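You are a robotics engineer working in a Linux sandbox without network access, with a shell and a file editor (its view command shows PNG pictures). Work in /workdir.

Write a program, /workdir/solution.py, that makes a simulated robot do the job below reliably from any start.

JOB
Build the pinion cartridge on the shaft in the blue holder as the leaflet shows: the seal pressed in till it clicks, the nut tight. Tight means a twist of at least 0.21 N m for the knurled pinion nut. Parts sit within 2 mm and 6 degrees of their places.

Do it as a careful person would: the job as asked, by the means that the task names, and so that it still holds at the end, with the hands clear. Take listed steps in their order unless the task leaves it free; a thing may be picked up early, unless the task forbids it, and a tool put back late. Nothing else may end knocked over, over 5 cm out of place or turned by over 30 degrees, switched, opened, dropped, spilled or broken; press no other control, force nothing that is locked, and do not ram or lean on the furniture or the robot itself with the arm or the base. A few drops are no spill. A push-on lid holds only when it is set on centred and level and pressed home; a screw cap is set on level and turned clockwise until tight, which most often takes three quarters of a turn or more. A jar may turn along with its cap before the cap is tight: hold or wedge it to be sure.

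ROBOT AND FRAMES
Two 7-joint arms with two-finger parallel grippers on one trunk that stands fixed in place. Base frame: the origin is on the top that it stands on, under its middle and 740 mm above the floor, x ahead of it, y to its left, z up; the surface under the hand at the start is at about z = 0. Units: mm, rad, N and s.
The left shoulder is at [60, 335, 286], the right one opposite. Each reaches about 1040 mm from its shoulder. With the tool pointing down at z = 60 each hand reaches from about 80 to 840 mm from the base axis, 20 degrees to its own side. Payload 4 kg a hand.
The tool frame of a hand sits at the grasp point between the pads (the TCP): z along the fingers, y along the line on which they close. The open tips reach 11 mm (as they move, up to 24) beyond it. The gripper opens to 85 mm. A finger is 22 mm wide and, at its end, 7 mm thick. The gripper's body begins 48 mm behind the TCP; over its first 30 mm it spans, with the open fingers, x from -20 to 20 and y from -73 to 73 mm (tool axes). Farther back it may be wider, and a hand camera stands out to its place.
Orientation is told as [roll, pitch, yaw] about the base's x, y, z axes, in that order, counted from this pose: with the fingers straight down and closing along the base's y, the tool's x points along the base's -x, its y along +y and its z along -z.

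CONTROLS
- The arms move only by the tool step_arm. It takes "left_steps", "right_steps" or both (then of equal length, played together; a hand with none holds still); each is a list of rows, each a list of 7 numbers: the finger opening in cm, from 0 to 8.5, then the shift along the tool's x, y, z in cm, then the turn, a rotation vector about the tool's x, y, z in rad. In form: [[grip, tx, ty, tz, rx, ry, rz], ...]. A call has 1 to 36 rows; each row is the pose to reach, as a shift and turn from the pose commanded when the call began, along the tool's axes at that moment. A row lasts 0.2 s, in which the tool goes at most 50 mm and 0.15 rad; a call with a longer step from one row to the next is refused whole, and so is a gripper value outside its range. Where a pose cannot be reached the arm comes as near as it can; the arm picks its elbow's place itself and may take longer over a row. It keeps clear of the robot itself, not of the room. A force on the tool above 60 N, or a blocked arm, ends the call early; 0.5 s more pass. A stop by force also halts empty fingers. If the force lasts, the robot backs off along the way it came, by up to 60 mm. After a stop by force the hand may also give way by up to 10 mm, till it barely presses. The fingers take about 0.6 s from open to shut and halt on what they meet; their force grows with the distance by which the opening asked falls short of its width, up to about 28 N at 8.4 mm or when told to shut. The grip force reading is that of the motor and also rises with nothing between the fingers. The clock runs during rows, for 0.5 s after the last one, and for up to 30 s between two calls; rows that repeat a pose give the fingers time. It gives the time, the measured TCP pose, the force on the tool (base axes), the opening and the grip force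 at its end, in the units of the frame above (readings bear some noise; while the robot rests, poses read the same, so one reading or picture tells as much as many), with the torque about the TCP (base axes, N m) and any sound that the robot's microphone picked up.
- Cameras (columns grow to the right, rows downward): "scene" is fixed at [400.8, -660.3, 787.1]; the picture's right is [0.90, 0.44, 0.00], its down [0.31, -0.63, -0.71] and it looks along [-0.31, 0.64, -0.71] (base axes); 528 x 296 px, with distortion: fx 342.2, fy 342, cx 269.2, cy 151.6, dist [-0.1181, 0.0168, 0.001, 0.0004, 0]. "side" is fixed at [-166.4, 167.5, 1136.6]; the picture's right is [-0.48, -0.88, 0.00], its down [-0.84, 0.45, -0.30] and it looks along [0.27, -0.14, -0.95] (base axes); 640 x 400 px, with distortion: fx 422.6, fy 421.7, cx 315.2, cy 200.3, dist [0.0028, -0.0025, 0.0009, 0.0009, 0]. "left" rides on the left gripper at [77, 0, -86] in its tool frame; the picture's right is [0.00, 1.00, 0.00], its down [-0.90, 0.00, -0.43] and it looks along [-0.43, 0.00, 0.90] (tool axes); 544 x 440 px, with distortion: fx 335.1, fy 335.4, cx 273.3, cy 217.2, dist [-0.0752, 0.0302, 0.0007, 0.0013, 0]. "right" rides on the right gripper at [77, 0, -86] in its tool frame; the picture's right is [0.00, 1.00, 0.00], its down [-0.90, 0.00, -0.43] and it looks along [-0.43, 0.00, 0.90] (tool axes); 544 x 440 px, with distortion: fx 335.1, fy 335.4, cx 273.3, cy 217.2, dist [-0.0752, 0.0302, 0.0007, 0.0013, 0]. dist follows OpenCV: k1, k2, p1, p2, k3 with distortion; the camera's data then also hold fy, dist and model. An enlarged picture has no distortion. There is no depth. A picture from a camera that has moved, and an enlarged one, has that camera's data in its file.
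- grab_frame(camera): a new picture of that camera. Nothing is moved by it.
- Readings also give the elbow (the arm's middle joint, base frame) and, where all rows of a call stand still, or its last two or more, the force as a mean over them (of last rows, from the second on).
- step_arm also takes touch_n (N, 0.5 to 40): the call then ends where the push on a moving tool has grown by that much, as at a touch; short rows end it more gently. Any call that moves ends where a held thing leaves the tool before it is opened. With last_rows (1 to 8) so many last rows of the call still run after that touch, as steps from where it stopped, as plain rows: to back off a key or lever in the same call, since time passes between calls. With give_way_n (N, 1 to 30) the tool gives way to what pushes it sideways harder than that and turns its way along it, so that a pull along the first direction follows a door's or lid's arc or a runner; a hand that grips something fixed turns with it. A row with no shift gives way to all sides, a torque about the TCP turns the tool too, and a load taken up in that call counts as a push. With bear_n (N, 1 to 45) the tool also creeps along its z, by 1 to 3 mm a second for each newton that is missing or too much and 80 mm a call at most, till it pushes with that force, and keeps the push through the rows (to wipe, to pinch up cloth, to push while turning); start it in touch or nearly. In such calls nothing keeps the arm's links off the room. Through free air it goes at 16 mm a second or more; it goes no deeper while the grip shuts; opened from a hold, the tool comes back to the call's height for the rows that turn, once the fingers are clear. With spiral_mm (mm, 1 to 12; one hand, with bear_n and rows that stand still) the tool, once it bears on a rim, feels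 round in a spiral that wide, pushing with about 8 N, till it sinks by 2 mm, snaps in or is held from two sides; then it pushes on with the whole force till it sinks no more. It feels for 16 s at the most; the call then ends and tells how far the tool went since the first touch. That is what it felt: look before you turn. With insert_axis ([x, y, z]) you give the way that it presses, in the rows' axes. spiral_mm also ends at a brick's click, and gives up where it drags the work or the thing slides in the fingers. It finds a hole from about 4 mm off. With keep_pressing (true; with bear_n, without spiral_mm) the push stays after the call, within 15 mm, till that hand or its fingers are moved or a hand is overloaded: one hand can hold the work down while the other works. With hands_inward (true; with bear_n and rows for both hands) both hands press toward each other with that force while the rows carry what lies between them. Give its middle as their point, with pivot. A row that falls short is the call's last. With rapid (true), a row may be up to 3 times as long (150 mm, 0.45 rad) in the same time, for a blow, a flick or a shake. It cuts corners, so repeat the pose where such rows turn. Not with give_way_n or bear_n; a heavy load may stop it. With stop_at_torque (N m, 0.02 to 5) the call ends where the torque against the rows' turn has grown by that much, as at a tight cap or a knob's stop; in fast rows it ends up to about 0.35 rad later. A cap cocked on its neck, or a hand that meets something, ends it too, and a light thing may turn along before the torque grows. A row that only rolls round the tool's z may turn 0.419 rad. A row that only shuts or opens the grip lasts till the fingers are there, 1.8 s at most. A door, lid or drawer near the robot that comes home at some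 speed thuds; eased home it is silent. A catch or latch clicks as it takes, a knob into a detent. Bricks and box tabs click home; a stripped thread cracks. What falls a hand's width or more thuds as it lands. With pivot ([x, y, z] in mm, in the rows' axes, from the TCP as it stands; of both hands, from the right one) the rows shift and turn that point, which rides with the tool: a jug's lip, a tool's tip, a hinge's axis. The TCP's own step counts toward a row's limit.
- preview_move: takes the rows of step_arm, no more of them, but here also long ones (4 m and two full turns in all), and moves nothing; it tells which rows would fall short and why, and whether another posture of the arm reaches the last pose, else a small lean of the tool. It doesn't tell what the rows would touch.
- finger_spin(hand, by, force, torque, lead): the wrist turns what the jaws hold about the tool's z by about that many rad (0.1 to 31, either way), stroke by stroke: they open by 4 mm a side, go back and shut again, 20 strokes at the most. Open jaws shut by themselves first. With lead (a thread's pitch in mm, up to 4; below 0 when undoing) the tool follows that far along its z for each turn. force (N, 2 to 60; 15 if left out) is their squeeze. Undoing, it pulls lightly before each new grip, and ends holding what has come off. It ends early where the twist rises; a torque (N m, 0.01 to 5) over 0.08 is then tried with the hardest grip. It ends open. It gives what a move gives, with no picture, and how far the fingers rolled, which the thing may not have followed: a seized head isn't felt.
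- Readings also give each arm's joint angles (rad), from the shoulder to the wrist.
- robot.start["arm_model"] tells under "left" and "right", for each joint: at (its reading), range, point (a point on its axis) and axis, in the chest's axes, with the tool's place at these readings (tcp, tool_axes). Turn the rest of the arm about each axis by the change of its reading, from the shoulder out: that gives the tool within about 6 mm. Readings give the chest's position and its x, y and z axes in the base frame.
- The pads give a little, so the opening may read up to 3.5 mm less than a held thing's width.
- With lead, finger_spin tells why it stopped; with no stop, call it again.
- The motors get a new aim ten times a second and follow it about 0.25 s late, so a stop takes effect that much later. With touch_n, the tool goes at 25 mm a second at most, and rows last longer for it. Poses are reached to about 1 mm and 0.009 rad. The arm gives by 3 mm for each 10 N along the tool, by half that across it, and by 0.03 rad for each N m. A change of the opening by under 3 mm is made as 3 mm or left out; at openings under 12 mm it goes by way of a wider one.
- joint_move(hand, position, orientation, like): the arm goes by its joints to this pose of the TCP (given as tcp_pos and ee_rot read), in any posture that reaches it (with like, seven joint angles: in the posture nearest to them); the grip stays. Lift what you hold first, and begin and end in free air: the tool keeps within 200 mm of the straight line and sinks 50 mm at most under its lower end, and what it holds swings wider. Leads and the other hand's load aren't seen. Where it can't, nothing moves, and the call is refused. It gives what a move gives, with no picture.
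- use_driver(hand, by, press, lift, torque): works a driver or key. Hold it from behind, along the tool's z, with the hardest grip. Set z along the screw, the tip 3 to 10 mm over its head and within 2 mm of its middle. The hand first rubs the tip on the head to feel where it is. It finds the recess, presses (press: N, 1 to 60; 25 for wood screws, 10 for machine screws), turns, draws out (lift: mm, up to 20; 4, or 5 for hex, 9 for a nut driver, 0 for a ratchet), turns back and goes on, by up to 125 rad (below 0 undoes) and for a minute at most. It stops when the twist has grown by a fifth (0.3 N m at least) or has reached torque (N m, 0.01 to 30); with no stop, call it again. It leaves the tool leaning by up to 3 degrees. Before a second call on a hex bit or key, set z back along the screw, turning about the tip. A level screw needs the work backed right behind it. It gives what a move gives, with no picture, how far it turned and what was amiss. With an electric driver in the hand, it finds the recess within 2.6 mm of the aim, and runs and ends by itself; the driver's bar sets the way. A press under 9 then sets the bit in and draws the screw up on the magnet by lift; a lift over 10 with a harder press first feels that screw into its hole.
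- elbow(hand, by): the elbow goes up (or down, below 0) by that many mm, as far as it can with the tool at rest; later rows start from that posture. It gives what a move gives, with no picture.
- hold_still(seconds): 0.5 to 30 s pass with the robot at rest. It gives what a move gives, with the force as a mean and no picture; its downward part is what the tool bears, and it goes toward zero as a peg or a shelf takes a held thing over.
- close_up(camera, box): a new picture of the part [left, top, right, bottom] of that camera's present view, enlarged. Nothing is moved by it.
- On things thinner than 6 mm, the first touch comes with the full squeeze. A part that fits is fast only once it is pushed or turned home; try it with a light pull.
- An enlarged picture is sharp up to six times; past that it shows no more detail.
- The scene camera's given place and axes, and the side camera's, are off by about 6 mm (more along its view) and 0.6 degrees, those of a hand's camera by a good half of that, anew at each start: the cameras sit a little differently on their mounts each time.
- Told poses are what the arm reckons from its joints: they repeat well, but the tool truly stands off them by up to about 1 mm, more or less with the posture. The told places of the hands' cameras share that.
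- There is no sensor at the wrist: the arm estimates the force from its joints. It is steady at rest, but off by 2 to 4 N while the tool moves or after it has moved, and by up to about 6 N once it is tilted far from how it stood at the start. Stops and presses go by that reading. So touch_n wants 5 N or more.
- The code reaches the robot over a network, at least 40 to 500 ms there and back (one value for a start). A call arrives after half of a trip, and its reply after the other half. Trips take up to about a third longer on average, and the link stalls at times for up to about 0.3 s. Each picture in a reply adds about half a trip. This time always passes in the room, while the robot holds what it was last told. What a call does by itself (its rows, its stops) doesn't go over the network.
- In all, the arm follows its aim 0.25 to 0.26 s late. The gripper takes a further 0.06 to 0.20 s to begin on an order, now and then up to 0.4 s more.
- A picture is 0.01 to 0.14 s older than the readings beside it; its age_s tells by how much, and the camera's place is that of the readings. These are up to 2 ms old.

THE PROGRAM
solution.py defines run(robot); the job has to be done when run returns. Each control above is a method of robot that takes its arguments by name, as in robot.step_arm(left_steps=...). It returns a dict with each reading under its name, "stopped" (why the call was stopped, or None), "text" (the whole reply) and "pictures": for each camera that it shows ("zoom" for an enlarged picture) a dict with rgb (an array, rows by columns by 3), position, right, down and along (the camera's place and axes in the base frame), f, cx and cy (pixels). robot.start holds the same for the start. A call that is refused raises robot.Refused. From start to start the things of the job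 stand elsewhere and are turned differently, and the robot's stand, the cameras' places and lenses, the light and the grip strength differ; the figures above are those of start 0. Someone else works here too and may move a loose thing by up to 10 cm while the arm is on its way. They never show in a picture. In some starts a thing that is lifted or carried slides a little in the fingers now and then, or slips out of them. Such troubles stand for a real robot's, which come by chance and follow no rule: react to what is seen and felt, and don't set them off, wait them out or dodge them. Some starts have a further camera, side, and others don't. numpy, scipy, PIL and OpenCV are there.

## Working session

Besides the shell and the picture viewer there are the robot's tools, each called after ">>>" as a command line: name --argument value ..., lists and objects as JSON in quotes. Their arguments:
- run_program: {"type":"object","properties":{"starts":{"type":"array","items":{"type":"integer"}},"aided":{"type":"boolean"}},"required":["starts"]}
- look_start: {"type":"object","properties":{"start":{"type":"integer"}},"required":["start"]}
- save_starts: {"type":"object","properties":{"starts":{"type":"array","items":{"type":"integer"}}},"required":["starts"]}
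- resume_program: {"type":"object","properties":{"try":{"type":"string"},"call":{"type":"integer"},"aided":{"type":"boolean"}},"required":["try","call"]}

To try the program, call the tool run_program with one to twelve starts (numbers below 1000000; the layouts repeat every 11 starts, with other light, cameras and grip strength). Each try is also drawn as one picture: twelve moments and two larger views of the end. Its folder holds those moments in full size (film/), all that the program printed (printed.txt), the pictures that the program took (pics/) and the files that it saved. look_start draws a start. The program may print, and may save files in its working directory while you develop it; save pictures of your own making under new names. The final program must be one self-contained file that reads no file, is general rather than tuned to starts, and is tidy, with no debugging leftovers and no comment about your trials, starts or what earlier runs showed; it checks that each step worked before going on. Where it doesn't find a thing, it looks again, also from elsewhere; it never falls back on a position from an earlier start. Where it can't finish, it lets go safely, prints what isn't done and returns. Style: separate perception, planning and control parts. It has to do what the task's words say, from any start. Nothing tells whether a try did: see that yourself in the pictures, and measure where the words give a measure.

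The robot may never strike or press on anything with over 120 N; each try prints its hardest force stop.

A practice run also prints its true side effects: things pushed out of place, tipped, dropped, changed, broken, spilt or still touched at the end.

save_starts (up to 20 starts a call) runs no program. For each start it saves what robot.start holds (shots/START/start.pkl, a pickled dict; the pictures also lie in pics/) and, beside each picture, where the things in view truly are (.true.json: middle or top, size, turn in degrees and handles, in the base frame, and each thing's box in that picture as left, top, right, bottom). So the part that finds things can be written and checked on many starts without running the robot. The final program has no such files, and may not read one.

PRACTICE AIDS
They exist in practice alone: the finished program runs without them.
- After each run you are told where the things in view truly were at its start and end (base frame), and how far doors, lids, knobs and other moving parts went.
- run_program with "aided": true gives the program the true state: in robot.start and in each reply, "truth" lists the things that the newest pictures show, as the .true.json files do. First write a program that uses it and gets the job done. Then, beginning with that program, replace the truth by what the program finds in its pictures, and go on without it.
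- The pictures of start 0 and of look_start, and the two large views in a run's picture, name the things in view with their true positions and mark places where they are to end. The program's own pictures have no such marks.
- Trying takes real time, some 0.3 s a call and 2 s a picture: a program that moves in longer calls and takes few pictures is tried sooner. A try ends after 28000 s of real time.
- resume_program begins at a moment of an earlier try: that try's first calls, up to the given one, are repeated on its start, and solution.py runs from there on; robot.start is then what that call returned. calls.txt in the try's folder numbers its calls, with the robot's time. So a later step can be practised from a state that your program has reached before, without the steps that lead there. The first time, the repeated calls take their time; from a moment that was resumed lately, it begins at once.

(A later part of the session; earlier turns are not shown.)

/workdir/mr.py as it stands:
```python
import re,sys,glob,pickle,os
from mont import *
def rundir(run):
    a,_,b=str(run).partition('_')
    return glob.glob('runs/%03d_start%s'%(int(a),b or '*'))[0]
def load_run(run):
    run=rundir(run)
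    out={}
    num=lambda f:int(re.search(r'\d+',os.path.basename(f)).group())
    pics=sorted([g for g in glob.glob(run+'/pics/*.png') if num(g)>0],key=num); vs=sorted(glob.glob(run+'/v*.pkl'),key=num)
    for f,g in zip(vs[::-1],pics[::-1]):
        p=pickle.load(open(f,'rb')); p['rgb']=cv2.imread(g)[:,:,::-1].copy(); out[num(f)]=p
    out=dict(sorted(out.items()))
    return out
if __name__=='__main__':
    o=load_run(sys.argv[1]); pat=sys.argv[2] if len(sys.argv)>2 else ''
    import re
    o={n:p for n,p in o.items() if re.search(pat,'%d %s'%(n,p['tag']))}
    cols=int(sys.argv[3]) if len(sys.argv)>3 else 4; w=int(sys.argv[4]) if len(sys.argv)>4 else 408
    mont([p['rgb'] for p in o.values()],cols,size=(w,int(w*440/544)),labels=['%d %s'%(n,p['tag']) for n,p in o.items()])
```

>>> run_program --starts '[5001,5002,5003,5004,5005,5006,5007,5008,5009,5010,5011,5012]'

```text
start 5001: the program ran to its end; ended at 1002 s after 517 calls; force stops 0; side effects: none; picture: runs/068_start5001/film.png
truly, at the start (base frame, mm): brass depth shim middle [341.0, -322.0, 16.0], turned 87.0 degrees; large bearing cone middle [269.0, -73.0, 8.0], turned 72.0 degrees; large bearing cup middle [169.0, -187.0, 7.0], turned 71.0 degrees; black spacer sleeve middle [198.0, -349.0, 11.0], turned 126.0 degrees; red bearing cage middle [56.0, -189.0, 30.0], turned 70.0 degrees; small bearing cup middle [154.0, 67.0, 6.0], turned 63.0 degrees; small bearing cone middle [75.0, 228.0, 8.0], turned 95.0 degrees; black oil slinger middle [345.0, -260.0, 16.0], turned 87.0 degrees; splined drive flange middle [40.0, 129.0, 13.0], turned 77.0 degrees; pinion washer middle [349.0, -202.0, 17.0], turned 87.0 degrees; green oil seal middle [273.0, 104.0, 6.0], turned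 109.0 degrees; knurled pinion nut middle [198.0, 291.0, 8.0], turned 92.0 degrees; shim board middle [345.0, -260.0, 8.0], turned 87.0 degrees; pinion shaft middle [170.0, -20.0, 70.0], turned 90.0 degrees
truly, at the end (base frame, mm): brass depth shim middle [170.0, -21.0, 39.0], turned -169.0 degrees; large bearing cone middle [170.0, -21.0, 47.0], turned 90.0 degrees; large bearing cup middle [170.0, -21.0, 49.0], turned 121.0 degrees; black spacer sleeve middle [170.0, -21.0, 66.0], turned 106.0 degrees; red bearing cage middle [169.0, -21.0, 74.0], turned 88.0 degrees; small bearing cup middle [170.0, -21.0, 84.0], turned 91.0 degrees; small bearing cone middle [170.0, -21.0, 85.0], turned 15.0 degrees; black oil slinger middle [345.0, -250.0, 13.0], turned 119.0 degrees; splined drive flange middle [40.0, 129.0, 13.0], turned 77.0 degrees; pinion washer middle [351.0, -218.0, 17.0], turned 86.0 degrees; green oil seal middle [273.0, 104.0, 6.0], turned 109.0 degrees; knurled pinion nut middle [198.0, 291.0, 8.0], turned 92.0 degrees; shim board middle [345.0, -277.0, 8.0], turned 86.0 degrees; pinion shaft middle [170.0, -21.0, 70.0], turned 90.0 degrees
Trying to fit the large bearing cone: the large bearing cone slipped out of the fingers.
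Trying to fit the oil slinger: the oil slinger slipped out of the fingers.
Trying to fit the oil slinger: the fingers met something on the way down.
Trying to fit the oil slinger: the fingers closed to 24 mm, which is not its width.
Trying to fit the oil slinger: the fingers met something on the way down.
Trying to fit the oil slinger: the fingers met something on the way down.
Trying to fit the oil slinger: the fingers met something on the way down.
Trying to fit the oil slinger: the fingers met something on the way down.
Trying to fit the oil slinger: the fingers met something on the way down.
Trying to fit the oil slinger: the fingers met something on the way down.
Trying to fit the oil slinger: no arm can get there.
Trying to fit the oil slinger: the fingers met something on the way down.
Trying to fit the oil slinger: the fingers met something on the way down.
Not done: fit the oil slinger, fit the oil seal, press the seal in, fit the drive flange, fit the washer, fit the nut, tighten the nut.

start 5002: the program ran to its end; ended at 943 s after 439 calls; force stops 0; side effects: none; picture: runs/068_start5002/film.png
truly, at the start (base frame, mm): brass depth shim middle [294.0, -203.0, 16.0], turned 86.0 degrees; large bearing cone middle [284.0, 15.0, 8.0], turned 93.0 degrees; large bearing cup middle [185.0, -135.0, 7.0], turned 78.0 degrees; black spacer sleeve middle [277.0, -264.0, 11.0], turned 100.0 degrees; red bearing cage middle [20.0, -148.0, 30.0], turned 107.0 degrees; small bearing cup middle [113.0, 160.0, 6.0], turned 115.0 degrees; small bearing cone middle [181.0, 285.0, 8.0], turned 121.0 degrees; black oil slinger middle [298.0, -142.0, 16.0], turned 86.0 degrees; splined drive flange middle [14.0, 99.0, 13.0], turned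 56.0 degrees; pinion washer middle [302.0, -84.0, 17.0], turned 86.0 degrees; green oil seal middle [231.0, 89.0, 6.0], turned 88.0 degrees; knurled pinion nut middle [315.0, 205.0, 8.0], turned 98.0 degrees; shim board middle [298.0, -142.0, 8.0], turned 86.0 degrees
truly, at the end (base frame, mm): brass depth shim middle [120.0, 30.0, 39.0], turned 48.0 degrees; large bearing cone middle [120.0, 30.0, 47.0], turned 69.0 degrees; large bearing cup middle [120.0, 30.0, 49.0], turned 49.0 degrees; black spacer sleeve middle [120.0, 30.0, 66.0], turned 35.0 degrees; red bearing cage middle [120.0, 30.0, 74.0], turned 83.0 degrees; small bearing cup middle [120.0, 30.0, 83.0], turned 144.0 degrees; small bearing cone middle [120.0, 30.0, 85.0], turned 140.0 degrees; black oil slinger middle [120.0, 30.0, 93.0], turned 84.0 degrees; splined drive flange middle [120.0, 30.0, 106.0], turned 19.0 degrees; pinion washer middle [120.0, 29.0, 120.0], turned 96.0 degrees; green oil seal middle [120.0, 30.0, 101.0], turned 96.0 degrees; knurled pinion nut middle [120.0, 30.0, 129.0], turned -40.0 degrees; pinion shaft middle [120.0, 30.0, 70.0], turned 83.0 degrees; shim board middle [298.0, -142.0, 8.0], turned 86.0 degrees; pinion leaflet middle [-204.0, 22.0, 133.0], turned 94.0 degrees
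The cartridge is built.

start 5003: the program ran to its end; ended at 861 s after 424 calls; force stops 0; side effects: none; picture: runs/068_start5003/film.png
truly, at the start (base frame, mm): brass depth shim middle [266.0, -231.0, 16.0], turned 76.0 degrees; large bearing cone middle [169.0, -152.0, 8.0], turned 120.0 degrees; large bearing cup middle [31.0, -109.0, 7.0], turned 89.0 degrees; black spacer sleeve middle [170.0, -234.0, 11.0], turned 68.0 degrees; red bearing cage middle [26.0, -227.0, 30.0], turned 92.0 degrees; small bearing cup middle [235.0, 0.0, 6.0], turned 102.0 degrees; small bearing cone middle [55.0, 201.0, 8.0], turned 99.0 degrees; black oil slinger middle [281.0, -171.0, 16.0], turned 76.0 degrees; splined drive flange middle [13.0, 117.0, 13.0], turned 118.0 degrees; pinion washer middle [294.0, -114.0, 17.0], turned 76.0 degrees; green oil seal middle [254.0, 167.0, 6.0], turned 104.0 degrees; knurled pinion nut middle [175.0, 161.0, 8.0], turned 93.0 degrees
truly, at the end (base frame, mm): brass depth shim middle [120.0, -20.0, 39.0], turned 31.0 degrees; large bearing cone middle [120.0, -20.0, 47.0], turned 99.0 degrees; large bearing cup middle [120.0, -20.0, 49.0], turned 89.0 degrees; black spacer sleeve middle [120.0, -20.0, 66.0], turned 28.0 degrees; red bearing cage middle [120.0, -20.0, 74.0], turned 20.0 degrees; small bearing cup middle [120.0, -20.0, 83.0], turned 71.0 degrees; small bearing cone middle [120.0, -20.0, 85.0], turned 151.0 degrees; black oil slinger middle [120.0, -20.0, 93.0], turned 31.0 degrees; splined drive flange middle [120.0, -20.0, 106.0], turned 78.0 degrees; pinion washer middle [120.0, -20.0, 120.0], turned 82.0 degrees; green oil seal middle [120.0, -20.0, 101.0], turned 115.0 degrees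; knurled pinion nut middle [120.0, -20.0, 129.0], turned -77.0 degrees; pinion shaft middle [120.0, -20.0, 70.0], turned 82.0 degrees; shim board middle [281.0, -171.0, 8.0], turned 76.0 degrees; pinion leaflet middle [-179.0, -46.0, 133.0], turned 89.0 degrees; bolt bin middle [450.0, 705.0, 420.0], turned 0.0 degrees
The cartridge is built.

start 5004: the program ran to its end; ended at 1093 s after 417 calls; force stops 0; side effects: none; picture: runs/068_start5004/film.png
truly, at the start (base frame, mm): brass depth shim middle [319.0, -270.0, 16.0], turned 73.0 degrees; large bearing cone middle [190.0, -173.0, 8.0], turned 84.0 degrees; large bearing cup middle [225.0, -259.0, 7.0], turned 89.0 degrees; black spacer sleeve middle [316.0, -349.0, 11.0], turned 84.0 degrees; red bearing cage middle [43.0, -132.0, 30.0], turned 74.0 degrees; small bearing cup middle [171.0, 142.0, 6.0], turned 92.0 degrees; small bearing cone middle [85.0, 226.0, 8.0], turned 60.0 degrees; black oil slinger middle [336.0, -211.0, 16.0], turned 73.0 degrees; splined drive flange middle [21.0, 126.0, 13.0], turned 103.0 degrees; pinion washer middle [353.0, -155.0, 17.0], turned 73.0 degrees; green oil seal middle [341.0, 76.0, 6.0], turned 108.0 degrees; knurled pinion nut middle [271.0, 236.0, 8.0], turned 65.0 degrees; shim board middle [336.0, -211.0, 8.0], turned 73.0 degrees
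truly, at the end (base frame, mm): brass depth shim middle [170.0, -20.0, 39.0], turned 114.0 degrees; large bearing cone middle [170.0, -20.0, 47.0], turned 94.0 degrees; large bearing cup middle [170.0, -20.0, 49.0], turned 112.0 degrees; black spacer sleeve middle [170.0, -20.0, 66.0], turned 118.0 degrees; red bearing cage middle [170.0, -20.0, 74.0], turned 79.0 degrees; small bearing cup middle [170.0, -20.0, 83.0], turned 34.0 degrees; small bearing cone middle [170.0, -20.0, 85.0], turned -30.0 degrees; black oil slinger middle [170.0, -20.0, 93.0], turned 73.0 degrees; splined drive flange middle [170.0, -20.0, 106.0], turned 77.0 degrees; pinion washer middle [170.0, -20.0, 120.0], turned 73.0 degrees; green oil seal middle [170.0, -20.0, 101.0], turned 79.0 degrees; knurled pinion nut middle [170.0, -20.0, 129.0], turned -100.0 degrees; pinion shaft middle [170.0, -20.0, 70.0], turned 81.0 degrees; shim board middle [336.0, -211.0, 8.0], turned 73.0 degrees; pinion leaflet middle [-170.0, -41.0, 133.0], turned 86.0 degrees; bolt bin middle [500.0, 705.0, 420.0], turned 0.0 degrees
The cartridge is built.

start 5005: the program ran to its end; ended at 881 s after 417 calls; force stops 0; side effects: none; picture: runs/068_start5005/film.png
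truly, at the start (base frame, mm): brass depth shim middle [57.0, 237.0, 16.0], turned -101.0 degrees; large bearing cone middle [201.0, 56.0, 8.0], turned -56.0 degrees; large bearing cup middle [142.0, 145.0, 7.0], turned -68.0 degrees; black spacer sleeve middle [163.0, 240.0, 11.0], turned -126.0 degrees; red bearing cage middle [319.0, 92.0, 30.0], turned -87.0 degrees; small bearing cup middle [164.0, -121.0, 6.0], turned -93.0 degrees; small bearing cone middle [151.0, -262.0, 8.0], turned -102.0 degrees; black oil slinger middle [45.0, 176.0, 16.0], turned -101.0 degrees; splined drive flange middle [255.0, -227.0, 13.0], turned -62.0 degrees; pinion washer middle [33.0, 119.0, 17.0], turned -101.0 degrees; green oil seal middle [90.0, -81.0, 6.0], turned -75.0 degrees; knurled pinion nut middle [158.0, -329.0, 8.0], turned -62.0 degrees; pinion leaflet middle [514.0, -67.0, 133.0], turned -84.0 degrees; white tray middle [305.0, 585.0, 13.0], turned -90.0 degrees; pinion shaft middle [180.0, -30.0, 70.0], turned -90.0 degrees
truly, at the end (base frame, mm): brass depth shim middle [180.0, -30.0, 39.0], turned -111.0 degrees; large bearing cone middle [180.0, -30.0, 47.0], turned -36.0 degrees; large bearing cup middle [180.0, -30.0, 49.0], turned -88.0 degrees; black spacer sleeve middle [180.0, -30.0, 66.0], turned 169.0 degrees; red bearing cage middle [180.0, -30.0, 74.0], turned -102.0 degrees; small bearing cup middle [180.0, -30.0, 83.0], turned -88.0 degrees; small bearing cone middle [180.0, -30.0, 85.0], turned -134.0 degrees; black oil slinger middle [180.0, -30.0, 93.0], turned -144.0 degrees; splined drive flange middle [180.0, -30.0, 106.0], turned -42.0 degrees; pinion washer middle [180.0, -30.0, 120.0], turned -106.0 degrees; green oil seal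 middle [180.0, -30.0, 101.0], turned -80.0 degrees; knurled pinion nut middle [180.0, -30.0, 129.0], turned 83.0 degrees; pinion shaft middle [180.0, -30.0, 70.0], turned -98.0 degrees; white tray middle [305.0, 585.0, 13.0], turned -90.0 degrees; shim board middle [45.0, 176.0, 8.0], turned -101.0 degrees; pinion leaflet middle [514.0, -67.0, 133.0], turned -84.0 degrees
The cartridge is built.

start 5006: the program ran to its end; ended at 1162 s after 513 calls; force stops 0; side effects: none; picture: runs/068_start5006/film.png
truly, at the start (base frame, mm): brass depth shim middle [33.0, -110.0, 16.0], turned -75.0 degrees; large bearing cone middle [146.0, -348.0, 8.0], turned -88.0 degrees; large bearing cup middle [232.0, -185.0, 7.0], turned -84.0 degrees; black spacer sleeve middle [232.0, -91.0, 11.0], turned -122.0 degrees; red bearing cage middle [251.0, -283.0, 30.0], turned -67.0 degrees; small bearing cup middle [211.0, -522.0, 6.0], turned -83.0 degrees; small bearing cone middle [124.0, -670.0, 8.0], turned -90.0 degrees; black oil slinger middle [49.0, -170.0, 16.0], turned -75.0 degrees; splined drive flange middle [265.0, -608.0, 13.0], turned -117.0 degrees; pinion washer middle [64.0, -226.0, 17.0], turned -75.0 degrees; green oil seal middle [57.0, -519.0, 6.0], turned -118.0 degrees; knurled pinion nut middle [4.0, -652.0, 8.0], turned -91.0 degrees; pinion leaflet middle [506.0, -463.0, 133.0], turned -83.0 degrees; pinion shaft middle [180.0, -430.0, 70.0], turned -90.0 degrees
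truly, at the end (base frame, mm): large bearing cone middle [180.0, -430.0, 47.0], turned 168.0 degrees; large bearing cup middle [180.0, -430.0, 49.0], turned -84.0 degrees; black spacer sleeve middle [180.0, -430.0, 66.0], turned -81.0 degrees; red bearing cage middle [180.0, -431.0, 74.0], turned -40.0 degrees; small bearing cone middle [180.0, -430.0, 85.0], turned -130.0 degrees; black oil slinger middle [180.0, -430.0, 93.0], turned -25.0 degrees; splined drive flange middle [180.0, -430.0, 106.0], turned 138.0 degrees; pinion washer middle [180.0, -430.0, 120.0], turned -62.0 degrees; green oil seal middle [180.0, -431.0, 101.0], turned -108.0 degrees; knurled pinion nut middle [180.0, -430.0, 129.0], turned 97.0 degrees; pinion shaft middle [180.0, -430.0, 70.0], turned -98.0 degrees; pinion leaflet middle [506.0, -463.0, 133.0], turned -83.0 degrees; shim board middle [49.0, -170.0, 8.0], turned -75.0 degrees
Trying to fit the large bearing cone: it is no longer where it was.
The cartridge is built.

start 5007: the program ran to its end; ended at 563 s after 304 calls; force stops 0; side effects: none; picture: runs/068_start5007/film.png
truly, at the start (base frame, mm): brass depth shim middle [223.0, -292.0, 16.0], turned 81.0 degrees; large bearing cone middle [250.0, -22.0, 8.0], turned 69.0 degrees; large bearing cup middle [138.0, -144.0, 7.0], turned 74.0 degrees; black spacer sleeve middle [52.0, -219.0, 11.0], turned 116.0 degrees; red bearing cage middle [-5.0, -131.0, 30.0], turned 99.0 degrees; small bearing cup middle [113.0, 74.0, 6.0], turned 93.0 degrees; small bearing cone middle [163.0, 234.0, 8.0], turned 112.0 degrees; black oil slinger middle [233.0, -230.0, 16.0], turned 81.0 degrees; splined drive flange middle [-16.0, 129.0, 13.0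], turned 100.0 degrees; pinion washer middle [241.0, -173.0, 17.0], turned 81.0 degrees; green oil seal middle [222.0, 143.0, 6.0], turned 98.0 degrees; knurled pinion nut middle [315.0, 121.0, 8.0], turned 66.0 degrees; shim board middle [233.0, -230.0, 8.0], turned 81.0 degrees; pinion shaft middle [120.0, -20.0, 70.0], turned 90.0 degrees
truly, at the end (base frame, mm): brass depth shim middle [120.0, -20.0, 39.0], turned 41.0 degrees; large bearing cone middle [120.0, -20.0, 47.0], turned 49.0 degrees; large bearing cup middle [120.0, -20.0, 49.0], turned 74.0 degrees; black spacer sleeve middle [52.0, -219.0, 11.0], turned 116.0 degrees; red bearing cage middle [53.0, -147.0, 30.0], turned 86.0 degrees; small bearing cup middle [113.0, 74.0, 6.0], turned 93.0 degrees; small bearing cone middle [163.0, 234.0, 8.0], turned 112.0 degrees; black oil slinger middle [233.0, -230.0, 16.0], turned 81.0 degrees; splined drive flange middle [-16.0, 129.0, 13.0], turned 100.0 degrees; pinion washer middle [241.0, -173.0, 17.0], turned 81.0 degrees; green oil seal middle [222.0, 143.0, 6.0], turned 98.0 degrees; knurled pinion nut middle [315.0, 121.0, 8.0], turned 66.0 degrees; pinion shaft middle [120.0, -20.0, 70.0], turned 90.0 degrees; shim board middle [233.0, -230.0, 8.0], turned 81.0 degrees; pinion leaflet middle [-196.0, 39.0, 133.0], turned 83.0 degrees
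Trying to fit the spacer sleeve: the fingers met something on the way down.
Trying to fit the spacer sleeve: the fingers met something on the way down.
Trying to fit the spacer sleeve: the fingers met something on the way down.
Trying to fit the spacer sleeve: the fingers met something on the way down.
Trying to fit the spacer sleeve: the fingers met something on the way down.
Trying to fit the spacer sleeve: the fingers met something on the way down.
Trying to fit the spacer sleeve: the fingers met something on the way down.
Trying to fit the spacer sleeve: the fingers met something on the way down.
Trying to fit the spacer sleeve: the fingers met something on the way down.
Trying to fit the spacer sleeve: the fingers met something on the way down.
Trying to fit the spacer sleeve: the fingers met something on the way down.
Trying to fit the spacer sleeve: the fingers met something on the way down.
Not done: fit the spacer sleeve, fit the bearing cage, fit the small bearing cup, fit the small bearing cone, fit the oil slinger, fit the oil seal, press the seal in, fit the drive flange, fit the washer, fit the nut, tighten the nut.

start 5008: the program ran to its end; ended at 845 s after 415 calls; force stops 0; side effects: none; picture: runs/068_start5008/film.png
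truly, at the start (base frame, mm): brass depth shim middle [315.0, -193.0, 16.0], turned 83.0 degrees; large bearing cone middle [323.0, 5.0, 8.0], turned 78.0 degrees; large bearing cup middle [90.0, -76.0, 7.0], turned 118.0 degrees; black spacer sleeve middle [147.0, -293.0, 11.0], turned 117.0 degrees; red bearing cage middle [101.0, -188.0, 30.0], turned 96.0 degrees; small bearing cup middle [202.0, 110.0, 6.0], turned 106.0 degrees; small bearing cone middle [124.0, 195.0, 8.0], turned 96.0 degrees; black oil slinger middle [323.0, -131.0, 16.0], turned 83.0 degrees; splined drive flange middle [9.0, 193.0, 13.0], turned 113.0 degrees; pinion washer middle [330.0, -74.0, 17.0], turned 83.0 degrees; green oil seal middle [285.0, 208.0, 6.0], turned 95.0 degrees; knurled pinion nut middle [283.0, 274.0, 8.0], turned 104.0 degrees; shim board middle [323.0, -131.0, 8.0], turned 83.0 degrees; pinion shaft middle [170.0, 30.0, 70.0], turned 90.0 degrees
truly, at the end (base frame, mm): brass depth shim middle [170.0, 30.0, 39.0], turned 49.0 degrees; large bearing cone middle [170.0, 30.0, 47.0], turned 37.0 degrees; large bearing cup middle [170.0, 30.0, 49.0], turned 112.0 degrees; black spacer sleeve middle [170.0, 30.0, 66.0], turned 65.0 degrees; red bearing cage middle [170.0, 30.0, 73.0], turned 79.0 degrees; small bearing cup middle [170.0, 30.0, 83.0], turned 75.0 degrees; small bearing cone middle [170.0, 30.0, 85.0], turned 88.0 degrees; black oil slinger middle [170.0, 30.0, 93.0], turned 48.0 degrees; splined drive flange middle [170.0, 30.0, 106.0], turned 77.0 degrees; pinion washer middle [170.0, 30.0, 120.0], turned 106.0 degrees; green oil seal middle [170.0, 30.0, 101.0], turned 101.0 degrees; knurled pinion nut middle [170.0, 30.0, 129.0], turned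 -156.0 degrees; pinion shaft middle [170.0, 30.0, 70.0], turned 81.0 degrees; shim board middle [323.0, -131.0, 8.0], turned 83.0 degrees; pinion leaflet middle [-159.0, -25.0, 133.0], turned 89.0 degrees
The cartridge is built.

start 5009: the program ran to its end; ended at 924 s after 444 calls; force stops 0; side effects: none; picture: runs/068_start5009/film.png
truly, at the start (base frame, mm): brass depth shim middle [57.0, -105.0, 16.0], turned -88.0 degrees; large bearing cone middle [140.0, -233.0, 8.0], turned -102.0 degrees; large bearing cup middle [246.0, -100.0, 7.0], turned -108.0 degrees; black spacer sleeve middle [271.0, 12.0, 11.0], turned -52.0 degrees; red bearing cage middle [242.0, -213.0, 30.0], turned -89.0 degrees; small bearing cup middle [246.0, -426.0, 6.0], turned -59.0 degrees; small bearing cone middle [140.0, -547.0, 8.0], turned -82.0 degrees; black oil slinger middle [59.0, -167.0, 16.0], turned -88.0 degrees; splined drive flange middle [228.0, -523.0, 13.0], turned -82.0 degrees; pinion washer middle [61.0, -225.0, 17.0], turned -88.0 degrees; green oil seal middle [62.0, -436.0, 6.0], turned -59.0 degrees; knurled pinion nut middle [11.0, -598.0, 8.0], turned -126.0 degrees; pinion leaflet middle [458.0, -408.0, 133.0], turned -77.0 degrees; pinion shaft middle [180.0, -330.0, 70.0], turned -90.0 degrees
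truly, at the end (base frame, mm): brass depth shim middle [180.0, -329.0, 39.0], turned -48.0 degrees; large bearing cone middle [180.0, -329.0, 47.0], turned -153.0 degrees; large bearing cup middle [180.0, -330.0, 49.0], turned -90.0 degrees; black spacer sleeve middle [180.0, -330.0, 66.0], turned -65.0 degrees; red bearing cage middle [180.0, -330.0, 74.0], turned -98.0 degrees; small bearing cup middle [180.0, -330.0, 83.0], turned -85.0 degrees; small bearing cone middle [180.0, -329.0, 85.0], turned -113.0 degrees; black oil slinger middle [180.0, -329.0, 93.0], turned -72.0 degrees; splined drive flange middle [180.0, -330.0, 106.0], turned -160.0 degrees; pinion washer middle [180.0, -330.0, 120.0], turned -73.0 degrees; green oil seal middle [180.0, -330.0, 101.0], turned 10.0 degrees; knurled pinion nut middle [180.0, -330.0, 129.0], turned 104.0 degrees; pinion shaft middle [180.0, -330.0, 70.0], turned -96.0 degrees; shim board middle [59.0, -167.0, 8.0], turned -88.0 degrees; pinion leaflet middle [458.0, -408.0, 133.0], turned -77.0 degrees
The cartridge is built.

start 5010: the program ran to its end; ended at 1020 s after 462 calls; force stops 0; side effects: none; picture: runs/068_start5010/film.png
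truly, at the start (base frame, mm): brass depth shim middle [246.0, -166.0, 16.0], turned 101.0 degrees; large bearing cone middle [261.0, 38.0, 8.0], turned 51.0 degrees; large bearing cup middle [21.0, -220.0, 7.0], turned 99.0 degrees; black spacer sleeve middle [185.0, -234.0, 11.0], turned 84.0 degrees; red bearing cage middle [-6.0, -107.0, 30.0], turned 86.0 degrees; small bearing cup middle [164.0, 153.0, 6.0], turned 103.0 degrees; small bearing cone middle [170.0, 279.0, 8.0], turned 115.0 degrees; black oil slinger middle [234.0, -106.0, 16.0], turned 101.0 degrees; splined drive flange middle [47.0, 208.0, 13.0], turned 121.0 degrees; pinion washer middle [224.0, -49.0, 17.0], turned 101.0 degrees; green oil seal middle [270.0, 138.0, 6.0], turned 110.0 degrees; knurled pinion nut middle [263.0, 318.0, 8.0], turned 83.0 degrees; shim board middle [234.0, -106.0, 8.0], turned 101.0 degrees; pinion shaft middle [120.0, 30.0, 70.0], turned 90.0 degrees
truly, at the end (base frame, mm): brass depth shim middle [120.0, 30.0, 39.0], turned 62.0 degrees; large bearing cone middle [120.0, 30.0, 47.0], turned 11.0 degrees; large bearing cup middle [120.0, 30.0, 48.0], turned 37.0 degrees; black spacer sleeve middle [120.0, 30.0, 66.0], turned 52.0 degrees; red bearing cage middle [120.0, 30.0, 73.0], turned 139.0 degrees; small bearing cup middle [120.0, 30.0, 83.0], turned 115.0 degrees; small bearing cone middle [120.0, 30.0, 84.0], turned 139.0 degrees; black oil slinger middle [120.0, 30.0, 93.0], turned 72.0 degrees; splined drive flange middle [120.0, 30.0, 106.0], turned 139.0 degrees; pinion washer middle [120.0, 30.0, 120.0], turned 86.0 degrees; green oil seal middle [120.0, 30.0, 101.0], turned 91.0 degrees; knurled pinion nut middle [120.0, 30.0, 129.0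], turned -64.0 degrees; pinion shaft middle [120.0, 30.0, 70.0], turned 83.0 degrees; shim board middle [234.0, -106.0, 8.0], turned 101.0 degrees; pinion leaflet middle [-216.0, -23.0, 133.0], turned 92.0 degrees
The cartridge is built.

start 5011: the program ran to its end; ended at 960 s after 428 calls; force stops 0; side effects: none; picture: runs/068_start5011/film.png
truly, at the start (base frame, mm): brass depth shim middle [274.0, -258.0, 16.0], turned 82.0 degrees; large bearing cone middle [175.0, -83.0, 8.0], turned 83.0 degrees; large bearing cup middle [193.0, -181.0, 7.0], turned 99.0 degrees; black spacer sleeve middle [12.0, -257.0, 11.0], turned 80.0 degrees; red bearing cage middle [58.0, -151.0, 30.0], turned 73.0 degrees; small bearing cup middle [236.0, 33.0, 6.0], turned 104.0 degrees; small bearing cone middle [165.0, 270.0, 8.0], turned 104.0 degrees; black oil slinger middle [283.0, -196.0, 16.0], turned 82.0 degrees; splined drive flange middle [75.0, 185.0, 13.0], turned 90.0 degrees; pinion washer middle [291.0, -139.0, 17.0], turned 82.0 degrees; green oil seal middle [188.0, 194.0, 6.0], turned 86.0 degrees; knurled pinion nut middle [152.0, 333.0, 8.0], turned 86.0 degrees; shim board middle [283.0, -196.0, 8.0], turned 82.0 degrees
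truly, at the end (base frame, mm): brass depth shim middle [120.0, 30.0, 39.0], turned 46.0 degrees; large bearing cone middle [120.0, 30.0, 47.0], turned 73.0 degrees; large bearing cup middle [120.0, 30.0, 49.0], turned 68.0 degrees; black spacer sleeve middle [120.0, 30.0, 66.0], turned 15.0 degrees; red bearing cage middle [120.0, 30.0, 74.0], turned 78.0 degrees; small bearing cup middle [120.0, 30.0, 83.0], turned 41.0 degrees; small bearing cone middle [120.0, 30.0, 85.0], turned 121.0 degrees; black oil slinger middle [120.0, 30.0, 93.0], turned 31.0 degrees; splined drive flange middle [120.0, 30.0, 106.0], turned 78.0 degrees; pinion washer middle [120.0, 30.0, 120.0], turned 103.0 degrees; green oil seal middle [120.0, 30.0, 101.0], turned 88.0 degrees; knurled pinion nut middle [120.0, 30.0, 129.0], turned -51.0 degrees; pinion shaft middle [120.0, 30.0, 70.0], turned 82.0 degrees; pinion leaflet middle [-209.0, -33.0, 133.0], turned 96.0 degrees; shim board middle [283.0, -196.0, 8.0], turned 82.0 degrees
Trying to fit the small bearing cup: it is no longer where it was.
The cartridge is built.

start 5012: the program ran to its end; ended at 956 s after 442 calls; force stops 0; side effects: none; picture: runs/068_start5012/film.png
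truly, at the start (base frame, mm): brass depth shim middle [341.0, -322.0, 16.0], turned 87.0 degrees; large bearing cone middle [269.0, -73.0, 8.0], turned 72.0 degrees; large bearing cup middle [169.0, -187.0, 7.0], turned 71.0 degrees; black spacer sleeve middle [198.0, -349.0, 11.0], turned 126.0 degrees; red bearing cage middle [56.0, -189.0, 30.0], turned 70.0 degrees; small bearing cup middle [154.0, 67.0, 6.0], turned 63.0 degrees; small bearing cone middle [75.0, 228.0, 8.0], turned 95.0 degrees; black oil slinger middle [345.0, -260.0, 16.0], turned 87.0 degrees; splined drive flange middle [40.0, 129.0, 13.0], turned 77.0 degrees; pinion washer middle [349.0, -202.0, 17.0], turned 87.0 degrees; green oil seal middle [273.0, 104.0, 6.0], turned 109.0 degrees; knurled pinion nut middle [198.0, 291.0, 8.0], turned 92.0 degrees; shim board middle [345.0, -260.0, 8.0], turned 87.0 degrees; pinion shaft middle [170.0, -20.0, 70.0], turned 90.0 degrees
truly, at the end (base frame, mm): brass depth shim middle [170.0, -20.0, 39.0], turned -176.0 degrees; large bearing cone middle [170.0, -20.0, 47.0], turned 82.0 degrees; large bearing cup middle [170.0, -20.0, 49.0], turned 113.0 degrees; black spacer sleeve middle [170.0, -20.0, 66.0], turned 98.0 degrees; red bearing cage middle [170.0, -20.0, 74.0], turned 78.0 degrees; small bearing cup middle [169.0, -20.0, 83.0], turned 79.0 degrees; small bearing cone middle [170.0, -20.0, 85.0], turned 1.0 degrees; black oil slinger middle [170.0, -20.0, 93.0], turned 111.0 degrees; splined drive flange middle [170.0, -20.0, 106.0], turned 80.0 degrees; pinion washer middle [169.0, -20.0, 120.0], turned 94.0 degrees; green oil seal middle [170.0, -20.0, 101.0], turned 80.0 degrees; knurled pinion nut middle [170.0, -20.0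, 129.0], turned -154.0 degrees; pinion shaft middle [170.0, -20.0, 70.0], turned 84.0 degrees; pinion leaflet middle [-174.0, -31.0, 133.0], turned 92.0 degrees; shim board middle [345.0, -260.0, 8.0], turned 87.0 degrees; bolt bin middle [500.0, 705.0, 420.0], turned 0.0 degrees
Trying to fit the large bearing cone: the large bearing cone slipped out of the fingers.
The cartridge is built.
```

```bash
cd /workdir && md5sum solution.py old/solution_068.py && cat mc.py && sed -n 1,400p runs/068_start5007/calls.txt | sed -n 125,200p | cut -c1-220; ls runs/068_start5007/pics | grep png | tr '\n' ' '
```

```text
77e1c8673a8495ed89ede331414054b8  solution.py
77e1c8673a8495ed89ede331414054b8  old/solution_068.py
"""mc.py RUN_START first last cols width: montage of a clean run's pictures"""
import sys,glob,os
from mr import *
d=rundir(sys.argv[1]); a,b=int(sys.argv[2]),int(sys.argv[3]); cols=int(sys.argv[4]); w=int(sys.argv[5])
fs=[f for f in sorted(glob.glob(d+'/pics/*.png')) if a<=int(os.path.basename(f)[:3])<=b]
mont([cv2.imread(f) for f in fs],cols,size=(w,int(w*440/544)),labels=[os.path.basename(f) for f in fs],bgr=True)
125 240.9 s close_up
126 242.5 s step_arm
127 244.3 s step_arm
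128 245.8 s step_arm
129 247.5 s step_arm
130 249.2 s step_arm
131 251.4 s step_arm
132 253.7 s step_arm
133 255.6 s joint_move
134 256.9 s hold_still
135 257.2 s grab_frame
136 258.4 s close_up
137 263.1 s step_arm
138 264.7 s joint_move
139 266.7 s joint_move
140 268.0 s hold_still
141 268.4 s close_up
142 269.9 s step_arm
143 271.8 s step_arm
144 273.3 s step_arm
145 274.9 s step_arm
146 276.6 s step_arm
147 278.8 s step_arm
148 281.2 s step_arm
149 283.4 s joint_move
150 284.7 s hold_still
151 285.1 s grab_frame
152 286.3 s close_up
153 291.1 s step_arm
154 293.5 s joint_move
155 294.8 s hold_still
156 295.2 s close_up
157 296.8 s step_arm
158 298.6 s step_arm
159 300.2 s step_arm
160 301.7 s step_arm
161 303.4 s step_arm
162 305.6 s step_arm
163 307.8 s step_arm
164 309.7 s joint_move
165 311.1 s hold_still
166 311.4 s grab_frame
167 312.3 s close_up
168 316.6 s step_arm
169 318.8 s joint_move
170 320.1 s hold_still
171 320.5 s close_up
172 322.0 s step_arm
173 323.9 s step_arm
174 325.4 s step_arm
175 327.2 s step_arm
176 329.0 s step_arm
177 331.2 s step_arm
178 333.8 s step_arm
179 335.7 s joint_move
180 337.2 s joint_move
181 338.6 s hold_still
182 338.9 s grab_frame
183 340.1 s close_up
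184 345.1 s step_arm
185 347.9 s joint_move
186 349.9 s joint_move
187 351.3 s hold_still
188 351.6 s close_up
189 353.2 s step_arm
190 355.1 s step_arm
191 356.6 s step_arm
192 358.2 s step_arm
193 359.9 s step_arm
194 362.2 s step_arm
195 364.7 s step_arm
196 366.4 s joint_move
197 368.2 s joint_move
198 369.6 s hold_still
199 369.9 s grab_frame
200 371.0 s close_up
000_left.png 000_right.png 000_scene.png 000_side.png 005_left.png 006_zoom.png 007_zoom.png 009_zoom.png 010_zoom.png 011_zoom.png 013_zoom.png 014_zoom.png 015_zoom.png 017_zoom.png 018_zoom.png 019_zoom.png 024_left.png 025_zoom.png 026_zoom.png 031_zoom.png 035_zoom.png 040_zoom.png 043_zoom.png 047_zoom.png 050_zoom.png 056_zoom.png 061_zoom.png 071_zoom.png 075_zoom.png 085_zoom.png 091_zoom.png 095_zoom.png 105_zoom.png 109_zoom.png 112_zoom.png 121_zoom.png 128_zoom.png 132_zoom.png 141_zoom.png 147_zoom.png 154_zoom.png 165_left.png 166_zoom.png 172_zoom.png 183_left.png 184_zoom.png 188_zoom.png 199_left.png 200_zoom.png 205_zoom.png 217_left.png 218_zoom.png 223_zoom.png 235_left.png 236_zoom.png 242_zoom.png 253_left.png 254_zoom.png 259_zoom.png 270_left.png 271_zoom.png 276_zoom.png 286_left.png 287_zoom.png 292_zoom.png 302_left.png 303_zoom.png 309_zoom.png 319_left.png 320_zoom.png 325_zoom.png 335_left.png 336_zoom.png 341_zoom.png 
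```

View /workdir/runs/068_start5007/film.png

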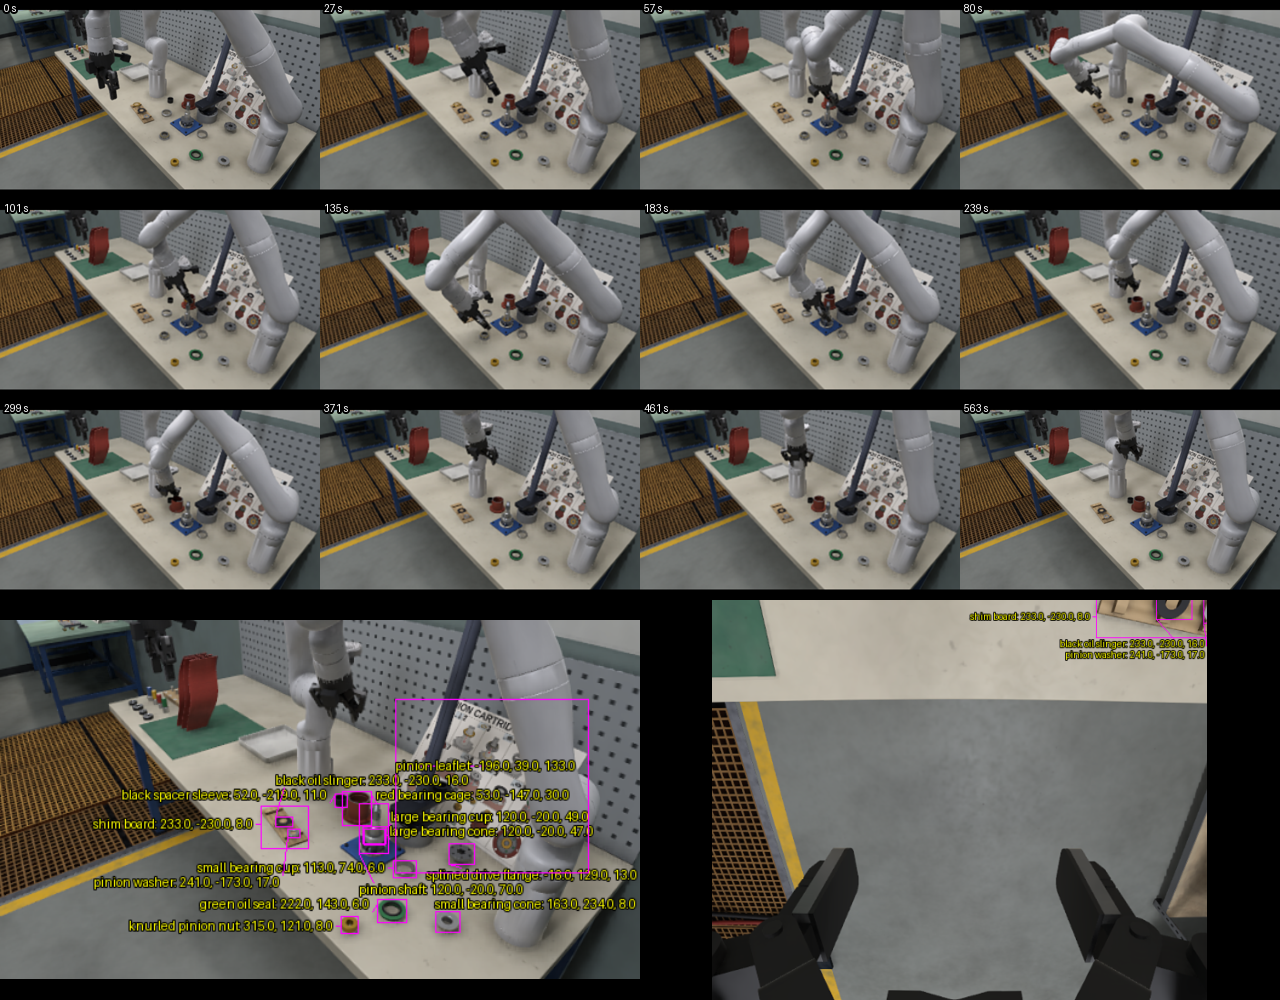

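```bash
cd /workdir && python3 mc.py 68_5007 150 206 4 400 && cp m.png m1.png; ls runs/068_start5001/pics | grep png | tr '\n' ' '; sed -n 330,520p runs/068_start5001/calls.txt | awk '{printf "%s:%s:%s ", $1,$2,$4}'
```

```text
000_left.png 000_right.png 000_scene.png 000_side.png 003_left.png 004_zoom.png 006_zoom.png 007_zoom.png 008_zoom.png 010_zoom.png 011_zoom.png 012_zoom.png 017_left.png 018_zoom.png 019_zoom.png 021_zoom.png 022_zoom.png 026_left.png 027_zoom.png 031_left.png 032_zoom.png 040_zoom.png 044_zoom.png 049_zoom.png 052_zoom.png 056_zoom.png 059_zoom.png 065_zoom.png 069_zoom.png 079_zoom.png 083_zoom.png 092_zoom.png 100_zoom.png 104_zoom.png 114_zoom.png 117_zoom.png 125_zoom.png 128_zoom.png 132_zoom.png 135_zoom.png 146_zoom.png 153_zoom.png 157_zoom.png 167_zoom.png 170_zoom.png 174_zoom.png 177_zoom.png 183_zoom.png 190_zoom.png 193_zoom.png 197_zoom.png 200_zoom.png 204_zoom.png 207_zoom.png 212_zoom.png 217_zoom.png 224_zoom.png 227_zoom.png 231_zoom.png 234_zoom.png 239_zoom.png 245_zoom.png 249_zoom.png 258_zoom.png 261_zoom.png 264_zoom.png 270_zoom.png 277_zoom.png 282_zoom.png 290_zoom.png 293_zoom.png 297_zoom.png 301_zoom.png 307_zoom.png 311_zoom.png 320_zoom.png 323_zoom.png 326_zoom.png 334_zoom.png 342_zoom.png 346_zoom.png 356_left.png 357_zoom.png 362_zoom.png 370_zoom.png 380_right.png 381_zoom.png 385_zoom.png 392_zoom.png 397_zoom.png 403_left.png 404_zoom.png 408_right.png 409_zoom.png 415_zoom.png 431_right.png 432_zoom.png 437_zoom.png 452_left.png 453_zoom.png 457_zoom.png 470_left.png 471_zoom.png 479_zoom.png 493_left.png 494_zoom.png 499_zoom.png 513_right.png 514_zoom.png 519_zoom.png 532_left.png 533_zoom.png 538_zoom.png 542_zoom.png 554_left.png 555_zoom.png 560_zoom.png 330:614.1:step_arm 331:616.3:step_arm 332:618.1:joint_move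 333:619.4:hold_still 334:619.6:grab_frame 335:620.6:close_up 336:624.0:step_arm 337:626.7:joint_move 338:627.9:hold_still 339:628.2:close_up 340:631.5:step_arm 341:634.1:joint_move 342:637.4:joint_move 343:638.7:joint_move 344:639.9:hold_still 345:640.2:close_up 346:641.6:step_arm 347:643.7:step_arm 348:644.8:step_arm 349:646.0:hold_still 350:646.3:close_up 351:648.3:step_arm 352:650.5:step_arm 353:652.9:step_arm 354:654.8:joint_move 355:656.0:hold_still 356:656.2:grab_frame 357:657.1:close_up 358:660.6:step_arm 359:662.2:joint_move 360:663.5:hold_still 361:663.7:grab_frame 362:664.6:close_up 363:668.8:step_arm 364:672.1:joint_move 365:674.9:joint_move 366:676.1:hold_still 367:676.4:close_up 368:679.8:step_arm 369:682.9:joint_move 370:685.6:joint_move 371:689.6:joint_move 372:691.0:joint_move 373:692.1:step_arm 374:694.0:step_arm 375:695.3:step_arm 376:696.8:step_arm 377:698.2:step_arm 378:700.4:step_arm 379:702.5:step_arm 380:706.6:joint_move 381:707.8:hold_still 382:708.1:grab_frame 383:709.2:close_up 384:713.4:joint_move 385:716.2:joint_move 386:719.0:joint_move 387:720.3:hold_still 388:720.6:close_up 389:724.0:step_arm 390:725.9:joint_move 391:729.9:joint_move 392:731.0:step_arm 393:732.9:step_arm 394:734.5:step_arm 395:736.3:step_arm 396:738.0:step_arm 397:740.1:step_arm 398:742.5:step_arm 399:744.5:joint_move 400:746.3:joint_move 401:747.5:hold_still 402:747.8:grab_frame 403:748.6:close_up 404:752.2:step_arm 405:756.9:joint_move 406:758.2:hold_still 407:758.6:close_up 408:761.8:step_arm 409:765.9:joint_move 410:767.1:step_arm 411:768.9:step_arm 412:770.5:step_arm 413:772.2:step_arm 414:773.9:step_arm 415:776.0:step_arm 416:778.3:step_arm 417:781.0:joint_move 418:782.7:joint_move 419:783.9:hold_still 420:784.2:grab_frame 421:785.2:close_up 422:789.3:step_arm 423:791.5:joint_move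 424:794.4:joint_move 425:797.9:joint_move 426:799.8:joint_move 427:801.0:hold_still 428:801.2:close_up 429:804.5:step_arm 430:808.0:joint_move 431:811.7:joint_move 432:814.2:joint_move 433:815.4:step_arm 434:817.3:step_arm 435:818.8:step_arm 436:820.6:step_arm 437:822.4:step_arm 438:824.6:step_arm 439:827.1:step_arm 440:828.4:joint_move 441:829.7:hold_still 442:829.9:grab_frame 443:830.8:close_up 444:834.3:step_arm 445:837.5:joint_move 446:838.8:hold_still 447:839.0:close_up 448:842.4:step_arm 449:845.0:joint_move 450:847.5:joint_move 451:855.9:joint_move 452:857.0:step_arm 453:858.8:step_arm 454:860.2:step_arm 455:861.6:step_arm 456:863.1:step_arm 457:865.4:step_arm 458:867.5:step_arm 459:872.9:joint_move 460:874.1:hold_still 461:874.4:grab_frame 462:875.3:close_up 463:879.9:joint_move 464:883.4:joint_move 465:884.7:hold_still 466:885.0:close_up 467:888.4:step_arm 468:900.1:joint_move 469:901.3:step_arm 470:903.1:step_arm 471:904.8:step_arm 472:906.5:step_arm 473:908.3:step_arm 474:910.4:step_arm 475:912.4:step_arm 476:914.4:joint_move 477:916.4:joint_move 478:917.6:hold_still 479:917.9:grab_frame 480:918.7:close_up 481:921.5:step_arm 482:925.8:joint_move 483:927.0:hold_still 484:927.3:close_up 485:929.8:step_arm 486:933.3:joint_move 487:934.5:hold_still 488:934.8:close_up 489:937.9:step_arm 490:940.6:joint_move 491:941.8:step_arm 492:943.7:step_arm 493:945.3:step_arm 494:947.0:step_arm 495:948.7:step_arm 496:950.8:step_arm 497:953.2:step_arm 498:955.3:joint_move 499:956.5:hold_still 500:956.8:grab_frame 501:957.6:close_up 502:961.0:step_arm 503:964.6:joint_move 504:970.3:joint_move 505:971.6:hold_still 506:971.8:close_up 507:976.1:step_arm 508:979.5:joint_move 509:985.4:joint_move 510:989.8:joint_move 511:990.9:step_arm 512:992.9:step_arm 513:994.4:step_arm 514:996.2:step_arm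 515:997.9:step_arm 516:1000.0:step_arm 517:1001.4:step_arm 
```

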